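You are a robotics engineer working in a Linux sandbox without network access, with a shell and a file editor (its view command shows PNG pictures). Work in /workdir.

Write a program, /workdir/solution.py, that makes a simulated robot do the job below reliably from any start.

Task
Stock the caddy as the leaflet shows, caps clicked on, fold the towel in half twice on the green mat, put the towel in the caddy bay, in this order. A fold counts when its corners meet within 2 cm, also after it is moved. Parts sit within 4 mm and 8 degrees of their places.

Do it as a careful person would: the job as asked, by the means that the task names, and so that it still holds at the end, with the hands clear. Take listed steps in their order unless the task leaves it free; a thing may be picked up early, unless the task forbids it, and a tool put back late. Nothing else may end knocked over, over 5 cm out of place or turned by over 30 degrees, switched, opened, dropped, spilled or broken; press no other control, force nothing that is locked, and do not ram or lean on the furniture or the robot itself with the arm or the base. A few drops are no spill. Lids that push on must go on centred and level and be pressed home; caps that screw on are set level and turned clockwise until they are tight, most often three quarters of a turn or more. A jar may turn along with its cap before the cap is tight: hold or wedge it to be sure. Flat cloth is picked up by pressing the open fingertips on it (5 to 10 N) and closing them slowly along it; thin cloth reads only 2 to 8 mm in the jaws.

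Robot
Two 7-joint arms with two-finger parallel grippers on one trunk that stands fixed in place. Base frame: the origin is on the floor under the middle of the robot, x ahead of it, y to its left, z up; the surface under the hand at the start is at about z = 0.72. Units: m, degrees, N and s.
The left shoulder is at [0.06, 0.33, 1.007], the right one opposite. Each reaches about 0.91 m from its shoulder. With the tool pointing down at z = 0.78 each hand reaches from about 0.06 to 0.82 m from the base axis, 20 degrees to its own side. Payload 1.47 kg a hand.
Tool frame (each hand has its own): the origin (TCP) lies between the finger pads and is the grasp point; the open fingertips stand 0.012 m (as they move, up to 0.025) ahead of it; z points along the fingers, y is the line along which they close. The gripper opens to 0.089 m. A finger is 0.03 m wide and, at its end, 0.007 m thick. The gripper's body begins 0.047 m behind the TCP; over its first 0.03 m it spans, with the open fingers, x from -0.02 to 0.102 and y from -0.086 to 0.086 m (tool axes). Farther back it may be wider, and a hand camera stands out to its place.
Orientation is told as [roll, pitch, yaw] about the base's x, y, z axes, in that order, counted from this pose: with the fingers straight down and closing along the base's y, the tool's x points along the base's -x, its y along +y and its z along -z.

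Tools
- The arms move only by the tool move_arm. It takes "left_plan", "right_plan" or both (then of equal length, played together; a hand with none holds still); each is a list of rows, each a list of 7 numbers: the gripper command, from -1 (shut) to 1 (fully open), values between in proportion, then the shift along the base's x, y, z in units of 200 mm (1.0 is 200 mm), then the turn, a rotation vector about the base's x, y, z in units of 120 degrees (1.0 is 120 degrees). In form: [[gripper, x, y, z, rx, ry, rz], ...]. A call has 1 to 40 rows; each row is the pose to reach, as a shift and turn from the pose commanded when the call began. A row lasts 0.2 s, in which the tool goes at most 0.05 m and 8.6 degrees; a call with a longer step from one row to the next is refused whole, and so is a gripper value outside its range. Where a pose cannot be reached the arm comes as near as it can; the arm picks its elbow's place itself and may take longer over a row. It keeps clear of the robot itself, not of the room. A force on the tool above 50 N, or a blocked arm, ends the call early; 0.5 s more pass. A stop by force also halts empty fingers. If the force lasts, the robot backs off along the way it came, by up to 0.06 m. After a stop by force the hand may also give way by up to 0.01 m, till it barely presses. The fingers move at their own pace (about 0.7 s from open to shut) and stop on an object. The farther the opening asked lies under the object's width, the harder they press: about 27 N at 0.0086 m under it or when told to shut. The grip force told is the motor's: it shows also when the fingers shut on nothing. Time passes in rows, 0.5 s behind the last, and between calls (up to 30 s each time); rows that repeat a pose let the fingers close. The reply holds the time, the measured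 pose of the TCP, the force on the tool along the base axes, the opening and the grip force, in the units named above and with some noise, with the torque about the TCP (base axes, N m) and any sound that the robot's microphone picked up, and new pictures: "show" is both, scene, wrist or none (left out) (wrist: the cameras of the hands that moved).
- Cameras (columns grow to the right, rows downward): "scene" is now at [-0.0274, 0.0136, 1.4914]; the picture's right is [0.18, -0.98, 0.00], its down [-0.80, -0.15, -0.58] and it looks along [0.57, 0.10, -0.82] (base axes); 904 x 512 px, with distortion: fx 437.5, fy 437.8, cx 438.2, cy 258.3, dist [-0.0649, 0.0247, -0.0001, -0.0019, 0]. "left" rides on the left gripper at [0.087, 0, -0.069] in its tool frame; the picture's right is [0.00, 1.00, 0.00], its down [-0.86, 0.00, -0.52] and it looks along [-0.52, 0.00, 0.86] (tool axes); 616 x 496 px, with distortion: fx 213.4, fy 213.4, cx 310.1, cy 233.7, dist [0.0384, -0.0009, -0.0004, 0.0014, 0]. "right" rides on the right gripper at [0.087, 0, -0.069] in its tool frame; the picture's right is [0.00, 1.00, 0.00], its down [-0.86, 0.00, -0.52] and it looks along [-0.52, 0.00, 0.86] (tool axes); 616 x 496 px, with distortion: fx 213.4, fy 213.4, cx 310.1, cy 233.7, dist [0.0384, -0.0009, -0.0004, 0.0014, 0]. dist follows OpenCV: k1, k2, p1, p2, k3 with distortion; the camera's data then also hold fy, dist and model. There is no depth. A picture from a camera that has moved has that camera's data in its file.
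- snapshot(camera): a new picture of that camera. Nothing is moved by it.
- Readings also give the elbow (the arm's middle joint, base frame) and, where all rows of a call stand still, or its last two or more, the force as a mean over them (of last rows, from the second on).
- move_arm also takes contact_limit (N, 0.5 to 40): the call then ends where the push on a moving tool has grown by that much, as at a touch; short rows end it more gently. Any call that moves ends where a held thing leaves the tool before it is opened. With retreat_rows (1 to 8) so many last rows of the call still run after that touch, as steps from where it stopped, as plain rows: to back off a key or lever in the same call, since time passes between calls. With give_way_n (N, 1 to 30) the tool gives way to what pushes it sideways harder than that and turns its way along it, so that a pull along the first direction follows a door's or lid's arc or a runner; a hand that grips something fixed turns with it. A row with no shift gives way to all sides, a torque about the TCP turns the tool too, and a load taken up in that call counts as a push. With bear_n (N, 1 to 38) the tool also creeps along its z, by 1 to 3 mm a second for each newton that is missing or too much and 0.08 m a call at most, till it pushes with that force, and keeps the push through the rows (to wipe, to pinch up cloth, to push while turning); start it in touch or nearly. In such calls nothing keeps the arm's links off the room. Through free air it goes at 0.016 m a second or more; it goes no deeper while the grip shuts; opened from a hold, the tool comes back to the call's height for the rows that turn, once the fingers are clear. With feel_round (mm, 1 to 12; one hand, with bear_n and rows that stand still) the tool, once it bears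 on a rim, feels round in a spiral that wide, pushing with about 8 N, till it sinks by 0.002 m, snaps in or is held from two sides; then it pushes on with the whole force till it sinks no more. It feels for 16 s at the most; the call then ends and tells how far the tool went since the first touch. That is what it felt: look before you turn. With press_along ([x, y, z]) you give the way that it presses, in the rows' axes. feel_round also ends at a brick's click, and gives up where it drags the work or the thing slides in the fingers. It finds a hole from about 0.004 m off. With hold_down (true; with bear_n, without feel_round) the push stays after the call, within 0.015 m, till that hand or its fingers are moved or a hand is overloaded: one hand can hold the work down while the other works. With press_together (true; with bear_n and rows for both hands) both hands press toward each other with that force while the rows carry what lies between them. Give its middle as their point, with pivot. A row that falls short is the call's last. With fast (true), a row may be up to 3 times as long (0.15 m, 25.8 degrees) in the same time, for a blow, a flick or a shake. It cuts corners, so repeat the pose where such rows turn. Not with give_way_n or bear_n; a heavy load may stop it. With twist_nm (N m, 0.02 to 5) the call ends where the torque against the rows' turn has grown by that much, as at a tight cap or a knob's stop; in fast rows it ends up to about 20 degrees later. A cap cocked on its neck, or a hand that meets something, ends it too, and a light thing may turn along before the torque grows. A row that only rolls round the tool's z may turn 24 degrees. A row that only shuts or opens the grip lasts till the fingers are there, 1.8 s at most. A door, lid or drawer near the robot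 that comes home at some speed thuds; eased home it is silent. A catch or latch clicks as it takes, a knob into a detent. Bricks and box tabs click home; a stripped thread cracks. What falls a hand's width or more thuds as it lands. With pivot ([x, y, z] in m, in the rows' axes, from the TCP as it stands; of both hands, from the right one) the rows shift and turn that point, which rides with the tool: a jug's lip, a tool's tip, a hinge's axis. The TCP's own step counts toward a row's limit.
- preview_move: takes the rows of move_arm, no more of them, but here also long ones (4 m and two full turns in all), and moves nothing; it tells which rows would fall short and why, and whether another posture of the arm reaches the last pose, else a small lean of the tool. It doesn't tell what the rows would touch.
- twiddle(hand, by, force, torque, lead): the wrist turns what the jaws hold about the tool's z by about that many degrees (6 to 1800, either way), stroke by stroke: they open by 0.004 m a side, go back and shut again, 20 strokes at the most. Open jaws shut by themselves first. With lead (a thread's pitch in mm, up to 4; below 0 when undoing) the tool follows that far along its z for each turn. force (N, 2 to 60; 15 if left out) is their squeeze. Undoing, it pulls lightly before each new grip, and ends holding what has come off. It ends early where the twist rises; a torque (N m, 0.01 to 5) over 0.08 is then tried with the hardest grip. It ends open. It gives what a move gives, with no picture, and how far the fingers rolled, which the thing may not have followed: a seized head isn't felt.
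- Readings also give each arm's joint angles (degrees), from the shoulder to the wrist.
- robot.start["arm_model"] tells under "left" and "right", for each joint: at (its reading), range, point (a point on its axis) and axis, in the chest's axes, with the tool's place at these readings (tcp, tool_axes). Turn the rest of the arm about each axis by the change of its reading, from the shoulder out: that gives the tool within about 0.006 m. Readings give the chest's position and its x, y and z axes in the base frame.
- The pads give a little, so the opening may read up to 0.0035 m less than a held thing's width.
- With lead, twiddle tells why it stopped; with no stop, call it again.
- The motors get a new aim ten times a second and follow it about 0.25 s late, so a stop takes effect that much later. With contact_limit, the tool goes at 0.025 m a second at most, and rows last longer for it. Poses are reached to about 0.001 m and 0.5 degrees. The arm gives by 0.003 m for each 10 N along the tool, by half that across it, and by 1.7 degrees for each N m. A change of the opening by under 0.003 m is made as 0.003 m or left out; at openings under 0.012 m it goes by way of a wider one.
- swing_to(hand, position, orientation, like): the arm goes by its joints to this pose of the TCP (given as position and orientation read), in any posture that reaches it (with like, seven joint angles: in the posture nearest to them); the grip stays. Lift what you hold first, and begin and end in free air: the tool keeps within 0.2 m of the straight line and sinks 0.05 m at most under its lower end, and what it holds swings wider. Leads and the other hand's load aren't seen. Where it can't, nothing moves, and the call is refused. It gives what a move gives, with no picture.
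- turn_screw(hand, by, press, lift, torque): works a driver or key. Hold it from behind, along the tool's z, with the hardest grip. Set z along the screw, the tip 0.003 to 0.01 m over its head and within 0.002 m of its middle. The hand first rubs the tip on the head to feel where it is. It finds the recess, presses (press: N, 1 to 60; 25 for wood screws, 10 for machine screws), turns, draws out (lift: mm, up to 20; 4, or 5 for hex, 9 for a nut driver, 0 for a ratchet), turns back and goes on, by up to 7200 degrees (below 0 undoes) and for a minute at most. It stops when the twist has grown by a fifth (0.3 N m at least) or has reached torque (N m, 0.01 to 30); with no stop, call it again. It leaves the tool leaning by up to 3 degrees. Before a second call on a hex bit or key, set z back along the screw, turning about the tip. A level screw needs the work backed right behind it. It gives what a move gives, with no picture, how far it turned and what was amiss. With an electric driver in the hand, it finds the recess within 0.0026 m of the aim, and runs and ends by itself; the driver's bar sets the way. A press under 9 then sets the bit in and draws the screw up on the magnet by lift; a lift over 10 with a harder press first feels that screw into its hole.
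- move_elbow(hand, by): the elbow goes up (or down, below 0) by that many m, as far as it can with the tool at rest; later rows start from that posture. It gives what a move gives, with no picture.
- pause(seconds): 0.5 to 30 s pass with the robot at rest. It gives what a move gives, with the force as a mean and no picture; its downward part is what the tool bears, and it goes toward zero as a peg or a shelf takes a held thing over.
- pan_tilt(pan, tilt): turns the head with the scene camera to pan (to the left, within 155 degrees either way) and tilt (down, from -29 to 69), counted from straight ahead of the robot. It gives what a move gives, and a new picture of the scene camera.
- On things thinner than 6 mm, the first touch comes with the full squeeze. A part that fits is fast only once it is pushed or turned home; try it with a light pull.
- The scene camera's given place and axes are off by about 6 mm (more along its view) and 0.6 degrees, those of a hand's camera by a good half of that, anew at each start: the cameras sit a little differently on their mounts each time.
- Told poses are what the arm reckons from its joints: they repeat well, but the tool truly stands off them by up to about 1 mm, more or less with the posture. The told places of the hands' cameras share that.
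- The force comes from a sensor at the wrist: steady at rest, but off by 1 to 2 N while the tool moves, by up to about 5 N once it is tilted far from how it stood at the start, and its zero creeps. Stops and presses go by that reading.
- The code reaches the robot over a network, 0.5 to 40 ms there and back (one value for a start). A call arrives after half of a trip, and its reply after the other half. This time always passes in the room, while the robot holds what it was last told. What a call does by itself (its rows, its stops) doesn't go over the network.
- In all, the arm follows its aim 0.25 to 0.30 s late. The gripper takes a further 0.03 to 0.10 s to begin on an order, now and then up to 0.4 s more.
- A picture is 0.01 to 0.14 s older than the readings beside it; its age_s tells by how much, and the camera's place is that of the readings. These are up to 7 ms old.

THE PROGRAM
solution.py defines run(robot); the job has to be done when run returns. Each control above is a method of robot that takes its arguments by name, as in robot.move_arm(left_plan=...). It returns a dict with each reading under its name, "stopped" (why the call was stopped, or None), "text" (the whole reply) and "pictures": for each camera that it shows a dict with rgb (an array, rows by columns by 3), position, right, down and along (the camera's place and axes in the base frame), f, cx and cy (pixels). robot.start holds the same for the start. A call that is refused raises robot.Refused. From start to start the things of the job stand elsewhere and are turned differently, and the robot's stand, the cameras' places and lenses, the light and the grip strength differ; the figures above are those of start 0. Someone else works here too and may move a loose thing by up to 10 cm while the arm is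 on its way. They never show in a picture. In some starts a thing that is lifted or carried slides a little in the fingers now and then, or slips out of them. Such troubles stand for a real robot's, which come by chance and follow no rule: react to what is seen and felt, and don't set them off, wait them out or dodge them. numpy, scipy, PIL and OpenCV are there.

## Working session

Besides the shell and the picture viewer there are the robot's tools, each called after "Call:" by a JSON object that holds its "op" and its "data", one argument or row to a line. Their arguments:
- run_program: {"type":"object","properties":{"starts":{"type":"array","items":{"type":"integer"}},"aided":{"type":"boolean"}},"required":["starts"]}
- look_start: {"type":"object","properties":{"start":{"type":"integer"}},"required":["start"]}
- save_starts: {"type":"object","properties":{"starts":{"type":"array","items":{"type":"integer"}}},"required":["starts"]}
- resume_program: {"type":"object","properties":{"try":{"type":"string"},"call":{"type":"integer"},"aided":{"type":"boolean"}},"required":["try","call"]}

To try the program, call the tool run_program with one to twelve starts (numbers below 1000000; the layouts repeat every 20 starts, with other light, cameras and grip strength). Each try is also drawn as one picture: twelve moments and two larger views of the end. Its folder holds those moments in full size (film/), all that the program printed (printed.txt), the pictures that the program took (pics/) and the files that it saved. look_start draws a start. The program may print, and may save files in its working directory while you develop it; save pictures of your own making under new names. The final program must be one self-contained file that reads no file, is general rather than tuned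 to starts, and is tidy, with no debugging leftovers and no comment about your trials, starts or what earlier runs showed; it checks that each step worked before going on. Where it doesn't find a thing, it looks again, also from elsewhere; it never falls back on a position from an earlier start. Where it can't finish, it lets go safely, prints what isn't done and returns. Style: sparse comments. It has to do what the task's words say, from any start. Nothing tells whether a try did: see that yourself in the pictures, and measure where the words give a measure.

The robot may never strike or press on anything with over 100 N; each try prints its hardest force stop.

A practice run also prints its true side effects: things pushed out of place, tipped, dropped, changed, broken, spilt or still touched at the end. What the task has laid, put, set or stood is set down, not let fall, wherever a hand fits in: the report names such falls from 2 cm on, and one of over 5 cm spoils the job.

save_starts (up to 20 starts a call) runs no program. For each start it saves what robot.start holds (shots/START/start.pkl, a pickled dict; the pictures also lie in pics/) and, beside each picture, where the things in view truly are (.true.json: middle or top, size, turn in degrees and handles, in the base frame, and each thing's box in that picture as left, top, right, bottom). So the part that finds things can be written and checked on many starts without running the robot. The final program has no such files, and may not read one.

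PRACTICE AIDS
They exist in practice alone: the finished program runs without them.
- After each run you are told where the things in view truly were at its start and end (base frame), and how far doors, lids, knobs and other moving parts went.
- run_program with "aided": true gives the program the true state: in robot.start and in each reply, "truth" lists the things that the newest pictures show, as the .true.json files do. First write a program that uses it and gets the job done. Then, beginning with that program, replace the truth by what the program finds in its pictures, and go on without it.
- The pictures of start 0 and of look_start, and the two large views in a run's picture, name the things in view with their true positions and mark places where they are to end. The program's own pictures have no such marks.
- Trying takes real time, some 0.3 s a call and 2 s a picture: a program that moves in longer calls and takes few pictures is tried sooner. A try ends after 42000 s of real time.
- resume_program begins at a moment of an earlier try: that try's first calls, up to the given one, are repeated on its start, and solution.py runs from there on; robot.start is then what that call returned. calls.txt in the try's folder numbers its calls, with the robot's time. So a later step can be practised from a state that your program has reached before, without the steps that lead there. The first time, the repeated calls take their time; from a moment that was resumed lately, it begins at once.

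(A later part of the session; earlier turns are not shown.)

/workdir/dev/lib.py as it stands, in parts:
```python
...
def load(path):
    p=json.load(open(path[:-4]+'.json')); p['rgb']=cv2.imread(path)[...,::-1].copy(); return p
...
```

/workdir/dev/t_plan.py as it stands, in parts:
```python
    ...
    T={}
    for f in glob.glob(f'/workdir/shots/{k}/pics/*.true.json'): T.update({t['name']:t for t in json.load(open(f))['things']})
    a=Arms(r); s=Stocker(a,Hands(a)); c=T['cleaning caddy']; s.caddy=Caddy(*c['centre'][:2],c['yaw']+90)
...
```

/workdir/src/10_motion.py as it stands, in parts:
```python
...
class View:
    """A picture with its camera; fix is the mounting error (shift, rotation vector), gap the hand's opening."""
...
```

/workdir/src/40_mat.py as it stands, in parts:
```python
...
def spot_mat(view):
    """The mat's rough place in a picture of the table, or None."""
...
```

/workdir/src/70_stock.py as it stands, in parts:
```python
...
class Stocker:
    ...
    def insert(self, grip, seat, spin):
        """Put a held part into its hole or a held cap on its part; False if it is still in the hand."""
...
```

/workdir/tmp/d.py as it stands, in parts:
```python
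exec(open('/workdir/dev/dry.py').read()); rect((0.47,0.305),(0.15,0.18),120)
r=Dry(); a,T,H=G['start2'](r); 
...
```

View /workdir/tmp/a.png

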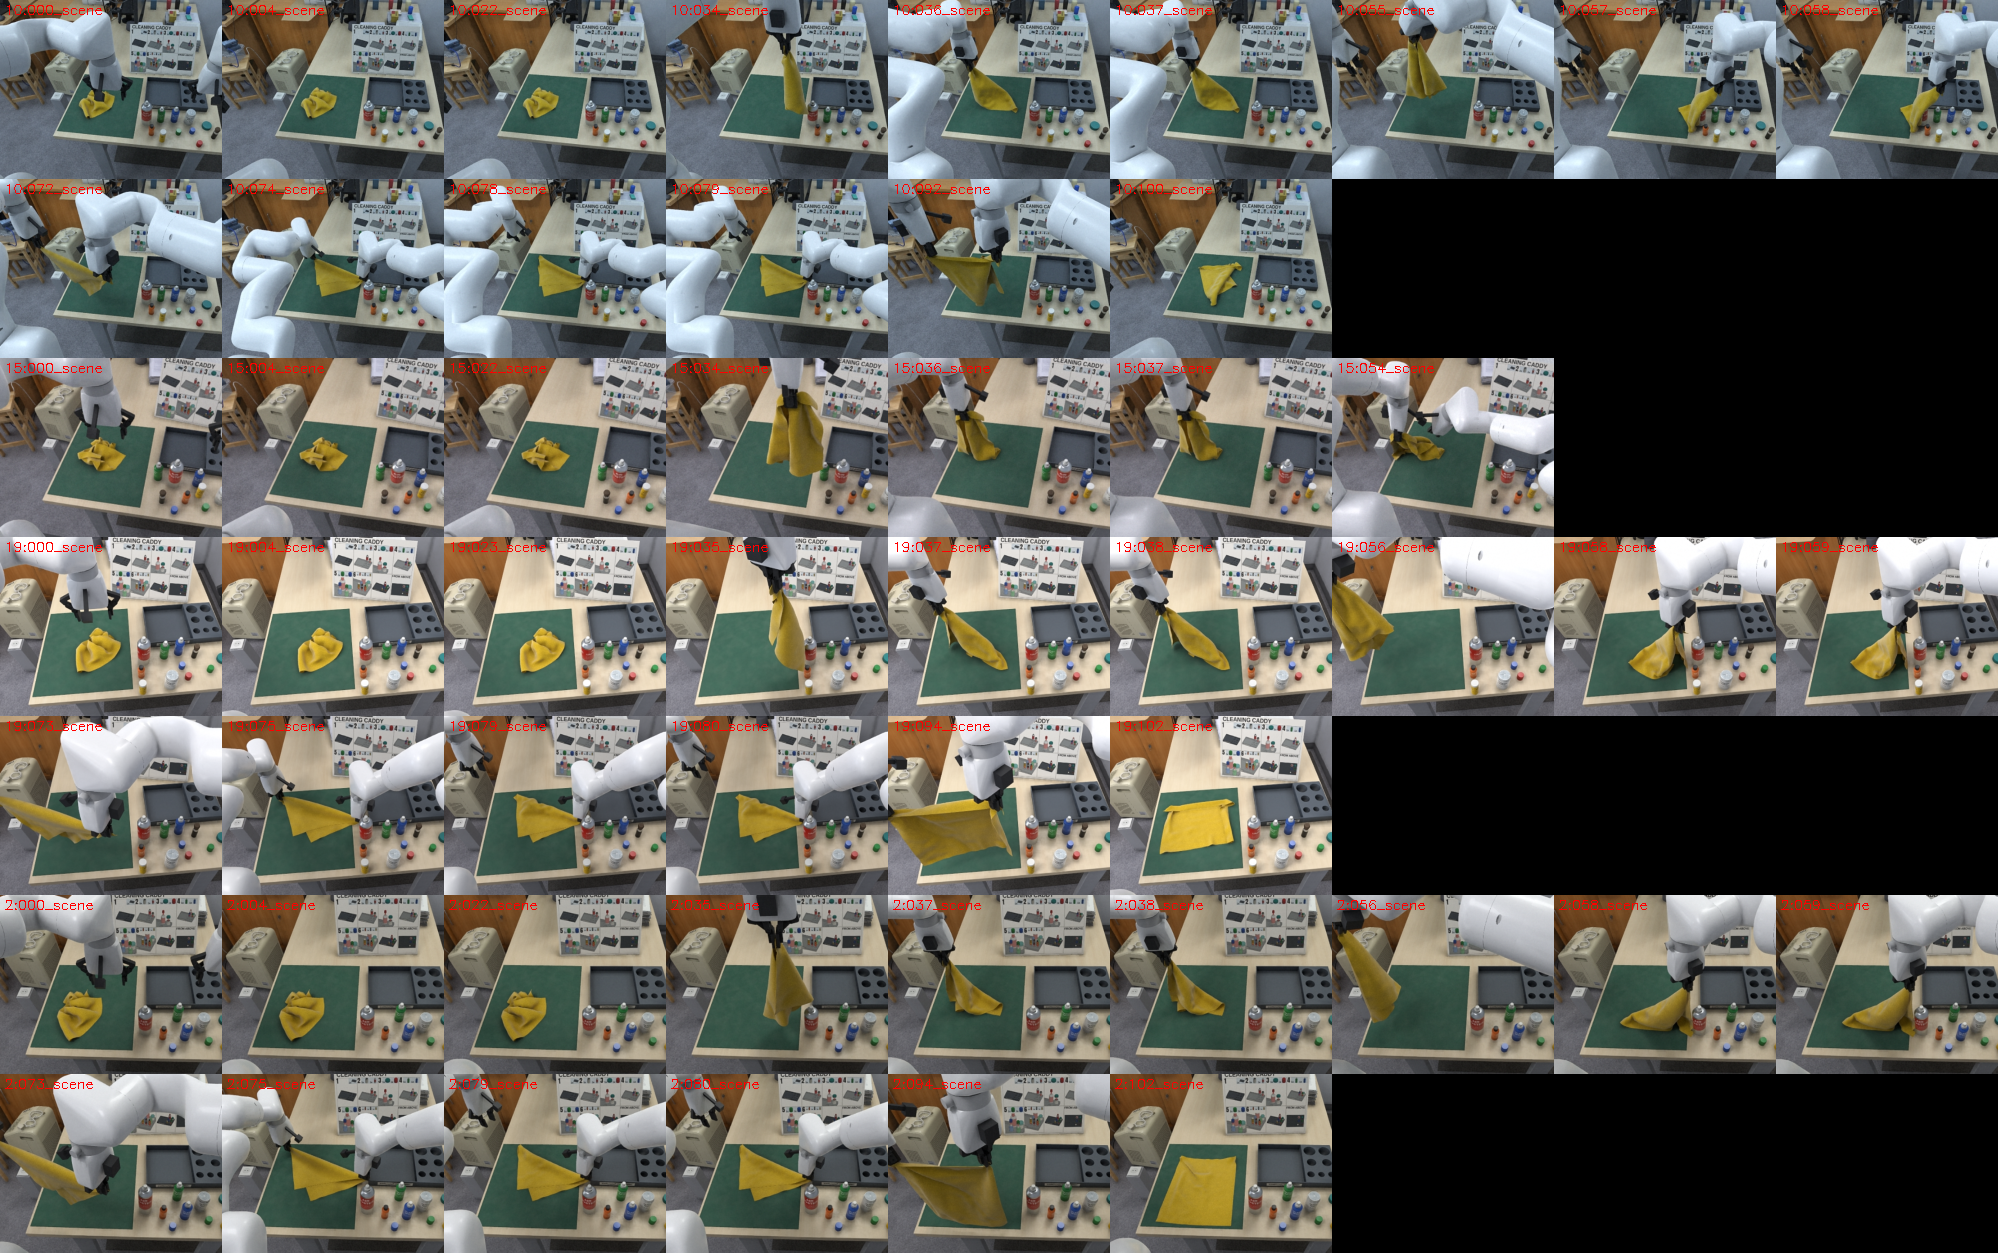

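```bash
cd /workdir && python3 - <<'E'
import json,glob,numpy as np
for k in range(20):
    t={x['name']:x for x in json.load(open(glob.glob(f'shots/{k}/pics/*scene*.true.json')[0]))['things']}
    m=t['green mat']; c=t['cleaning caddy']
    print(k,m['top'][:2],m.get('yaw'),c['centre'][:2],c['yaw'], 'rel',np.round(np.subtract(c['centre'][:2],m['top'][:2]),3), [ (n,x.get('centre',x.get('top')),x.get('size')) for n,x in t.items() if 'leaf' in n or 'card' in n])
E
sed -n 1,200p dev/mock.py; grep -n "^class\|^def\|^[A-Z_]* =" src/30_parts.py; sed -n '/^class Body/,/^def /p' src/30_parts.py | head -60
```

```text
0 [0.56, 0.35] -90.0 [0.64, -0.042] -91.0 rel [ 0.08  -0.392] []
1 [0.61, 0.3] -90.0 [0.688, -0.146] -92.0 rel [ 0.078 -0.446] []
2 [0.56, 0.25] -90.0 [0.645, -0.17] -88.0 rel [ 0.085 -0.42 ] []
3 [0.56, 0.25] -90.0 [0.641, -0.196] -93.0 rel [ 0.081 -0.446] []
4 [0.61, 0.3] -90.0 [0.712, -0.107] -90.0 rel [ 0.102 -0.407] []
5 [0.61, 0.25] -90.0 [0.7, -0.185] -89.0 rel [ 0.09  -0.435] []
6 [0.66, 0.15] -90.0 [0.735, -0.253] -86.0 rel [ 0.075 -0.403] []
7 [0.61, 0.25] -90.0 [0.694, -0.186] -93.0 rel [ 0.084 -0.436] []
8 [0.56, 0.25] -90.0 [0.638, -0.165] -88.0 rel [ 0.078 -0.415] []
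# replays the pictures of a finished run against solution.py with ideal kinematics, to catch crashes offline
import sys,glob,json,pickle,cv2,numpy as np,os,runpy
from scipy.spatial.transform import Rotation as Rot
d=glob.glob(f'/workdir/runs/{sys.argv[1]}*')[0]; k=int(d.split('start')[-1])%20
class Robot:
    class Refused(Exception): pass
    def __init__(s):
        s.start=pickle.load(open(f'/workdir/shots/{k}/start.pkl','rb')); s.r=dict(s.start); s.r['stopped']=None
        s.pics=[f for f in sorted(glob.glob(d+'/pics/*.png')) if not os.path.basename(f).startswith('000_')]
        s.shots=pickle.load(open(d+'/shots.pkl','rb')); s.n=0
    def snapshot(s,camera):
        f=s.pics[s.n]; p=json.load(open(f[:-4]+'.json')); p['rgb']=cv2.imread(f)[...,::-1].copy(); s.n+=1
        return {'pictures':{camera:p},'truth':list(s.shots[s.n-1]['truth'].values())}
    def swing_to(s,hand,position,orientation,like=None):
        s.r=dict(s.r,text=''); s.r[hand+'_position']=position; s.r[hand+'_orientation']=orientation; return s.r
    def pause(s,seconds): return s.r
    def move_arm(s,**kw):
        s.r=dict(s.r,text='',time_s=s.r['time_s']+1)
        for h in ('left','right'):
            if h+'_plan' in kw:
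                P=np.array(kw[h+'_plan']); assert 1<=len(P)<=40 and np.abs(P[:,0]).max()<=1
                Q=np.vstack([np.zeros(7),P]); assert np.linalg.norm(np.diff(Q[:,1:4],axis=0),axis=1).max()<=0.25001
                R=Rot.from_rotvec(np.radians(Q[:,4:]*120)); assert np.degrees((R[1:]*R[:-1].inv()).magnitude()).max()<=8.6
                s.r[h+'_position']=(np.array(s.r[h+'_position'])+P[-1,1:4]*0.2).tolist()
                s.r[h+'_orientation']=(R[-1]*Rot.from_euler('xyz',s.r[h+'_orientation'],degrees=True)).as_euler('xyz',degrees=True).tolist()
                g=(P[-1,0]+1)/2*0.089; old=s.r[h+'_opening']
                s.r[h+'_opening']=g+0.009 if abs(old-g-0.019)<1e-4 else old if abs(old-g-0.009)<1e-4 else g
        return s.r
os.chdir('/workdir/tmp'); open('log.txt','w')
runpy.run_path('/workdir/solution.py')['run'](Robot())
4:COLOURS = ('red', 'orange', 'yellow', 'green', 'teal', 'blue', 'white', 'dark', 'wood', 'metal')
5:HUES = {'red': (358, 11, 0.3), 'orange': (20, 7, 0.62), 'yellow': (46, 8, 0.58), 'green': (127, 19, 0.33),
7:WOOD = np.array([0.86, 0.78, 0.62])
10:class Shape:
24:def spray_bottle(colour):
29:def plain_cap(colour, height=27, radius=13.3):
33:SHAPES = {
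50:class Body:
81:def ramp(value, low, high):
85:def balanced(view, wood_points):
98:def paint(view, wood_points):
116:def draw(view, body, labels, first):
126:def silhouette(view, body, others):
139:def outline(view, body, others):
168:def edge_fit(views, body, others, shifts, turns=None):
190:def settle(views, body, others, reach):
198:def body_distance(points, body):
208:def likeness(views, body, others):
230:def tumble(views, body, others):
240:def votes(views, name, feet, axis):
272:def find_part(views, name, spots, others, lying=False):
class Body:
    """A part at a pose: the middle of its foot and the direction of its axis."""

    def __init__(self, name, foot, axis=UP):
        self.name, self.shape = name, SHAPES[name]
        self.foot, self.axis = np.array(foot, float), unit(axis)

    def point(self, height):
        return self.foot + self.axis * height

    @property
    def middle(self):
        return self.point(self.shape.height / 2)

    @property
    def upright(self):
        return bool(self.axis[2] > 0.97)

    @property
    def top(self):
        """The height of its highest point."""
        return self.middle[2] + abs(self.axis[2]) * self.shape.height / 2 + np.linalg.norm(self.axis[:2]) * self.shape.radius

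    def frame(self, eye):
        """Axes (toward the eye, across, along) and the eye's distance from and along the axis."""
        offset = eye - self.foot
        along = offset @ self.axis
        out = offset - along * self.axis + 1e-6 * np.cross(self.axis, [0.3, 0.5, 0.7])
        return np.array([unit(out), np.cross(self.axis, unit(out)), self.axis]), np.linalg.norm(out), along


def ramp(value, low, high):Traceback (most recent call last):
  File "<stdin>", line 4, in <module>
KeyError: 'green mat'
```

```bash
cd /workdir && cat > dev/layouts.py <<'E'
import json,glob,numpy as np,pickle,sys
sys.path.insert(0,'/workdir/dev')
from lib import *
L={}
for k in range(20):
    t={}
    for f in glob.glob(f'/workdir/shots/{k}/pics/*.true.json'):
        t.update({x['name']:x for x in json.load(open(f))['things']})
    c=t['cleaning caddy']
    if 'green mat' in t: m=t['green mat']['top'][:2]
    else:
        S=pickle.load(open(f'/workdir/shots/{k}/start.pkl','rb')); m=spot_mat(View(S['pictures']['scene'])).xy.round(2).tolist()
    L[k]=dict(mat=m,caddy=c['centre'][:2]+[c['yaw']+90],towel=t['towel'])
    print(k,m,'green mat' in t,L[k]['caddy'],'rel',np.round(np.subtract(c['centre'][:2],m),3))
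pickle.dump(L,open('/workdir/tmp/layouts.pkl','wb'))
E
python3 dev/layouts.py
```

```text
0 [0.56, 0.35] True [0.64, -0.042, -1.0] rel [ 0.08  -0.392]
1 [0.61, 0.3] True [0.688, -0.146, -2.0] rel [ 0.078 -0.446]
2 [0.56, 0.25] True [0.645, -0.17, 2.0] rel [ 0.085 -0.42 ]
3 [0.56, 0.25] True [0.641, -0.196, -3.0] rel [ 0.081 -0.446]
4 [0.61, 0.3] True [0.712, -0.107, 0.0] rel [ 0.102 -0.407]
5 [0.61, 0.25] True [0.7, -0.185, 1.0] rel [ 0.09  -0.435]
6 [0.66, 0.15] True [0.735, -0.253, 4.0] rel [ 0.075 -0.403]
7 [0.61, 0.25] True [0.694, -0.186, -3.0] rel [ 0.084 -0.436]
8 [0.56, 0.25] True [0.638, -0.165, 2.0] rel [ 0.078 -0.415]
9 [0.56, 0.26] False [0.631, -0.169, 178.0] rel [ 0.071 -0.429]
10 [0.66, 0.3] True [0.755, -0.104, 1.0] rel [ 0.095 -0.404]
11 [0.56, 0.2] True [0.648, -0.208, -2.0] rel [ 0.088 -0.408]
12 [0.56, 0.25] True [0.65, -0.2, 5.0] rel [ 0.09 -0.45]
13 [0.56, 0.25] True [0.634, -0.146, -4.0] rel [ 0.074 -0.396]
14 [0.62, 0.16] False [0.702, -0.304, 3.0] rel [ 0.082 -0.464]
15 [0.56, 0.3] True [0.651, -0.126, -2.0] rel [ 0.091 -0.426]
16 [0.56, 0.25] True [0.655, -0.183, 1.0] rel [ 0.095 -0.433]
17 [0.56, 0.1] True [0.645, -0.307, 1.0] rel [ 0.085 -0.407]
18 [0.56, 0.25] True [0.634, -0.146, -1.0] rel [ 0.074 -0.396]
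19 [0.56, 0.2] True [0.647, -0.253, 1.0] rel [ 0.087 -0.453]
```

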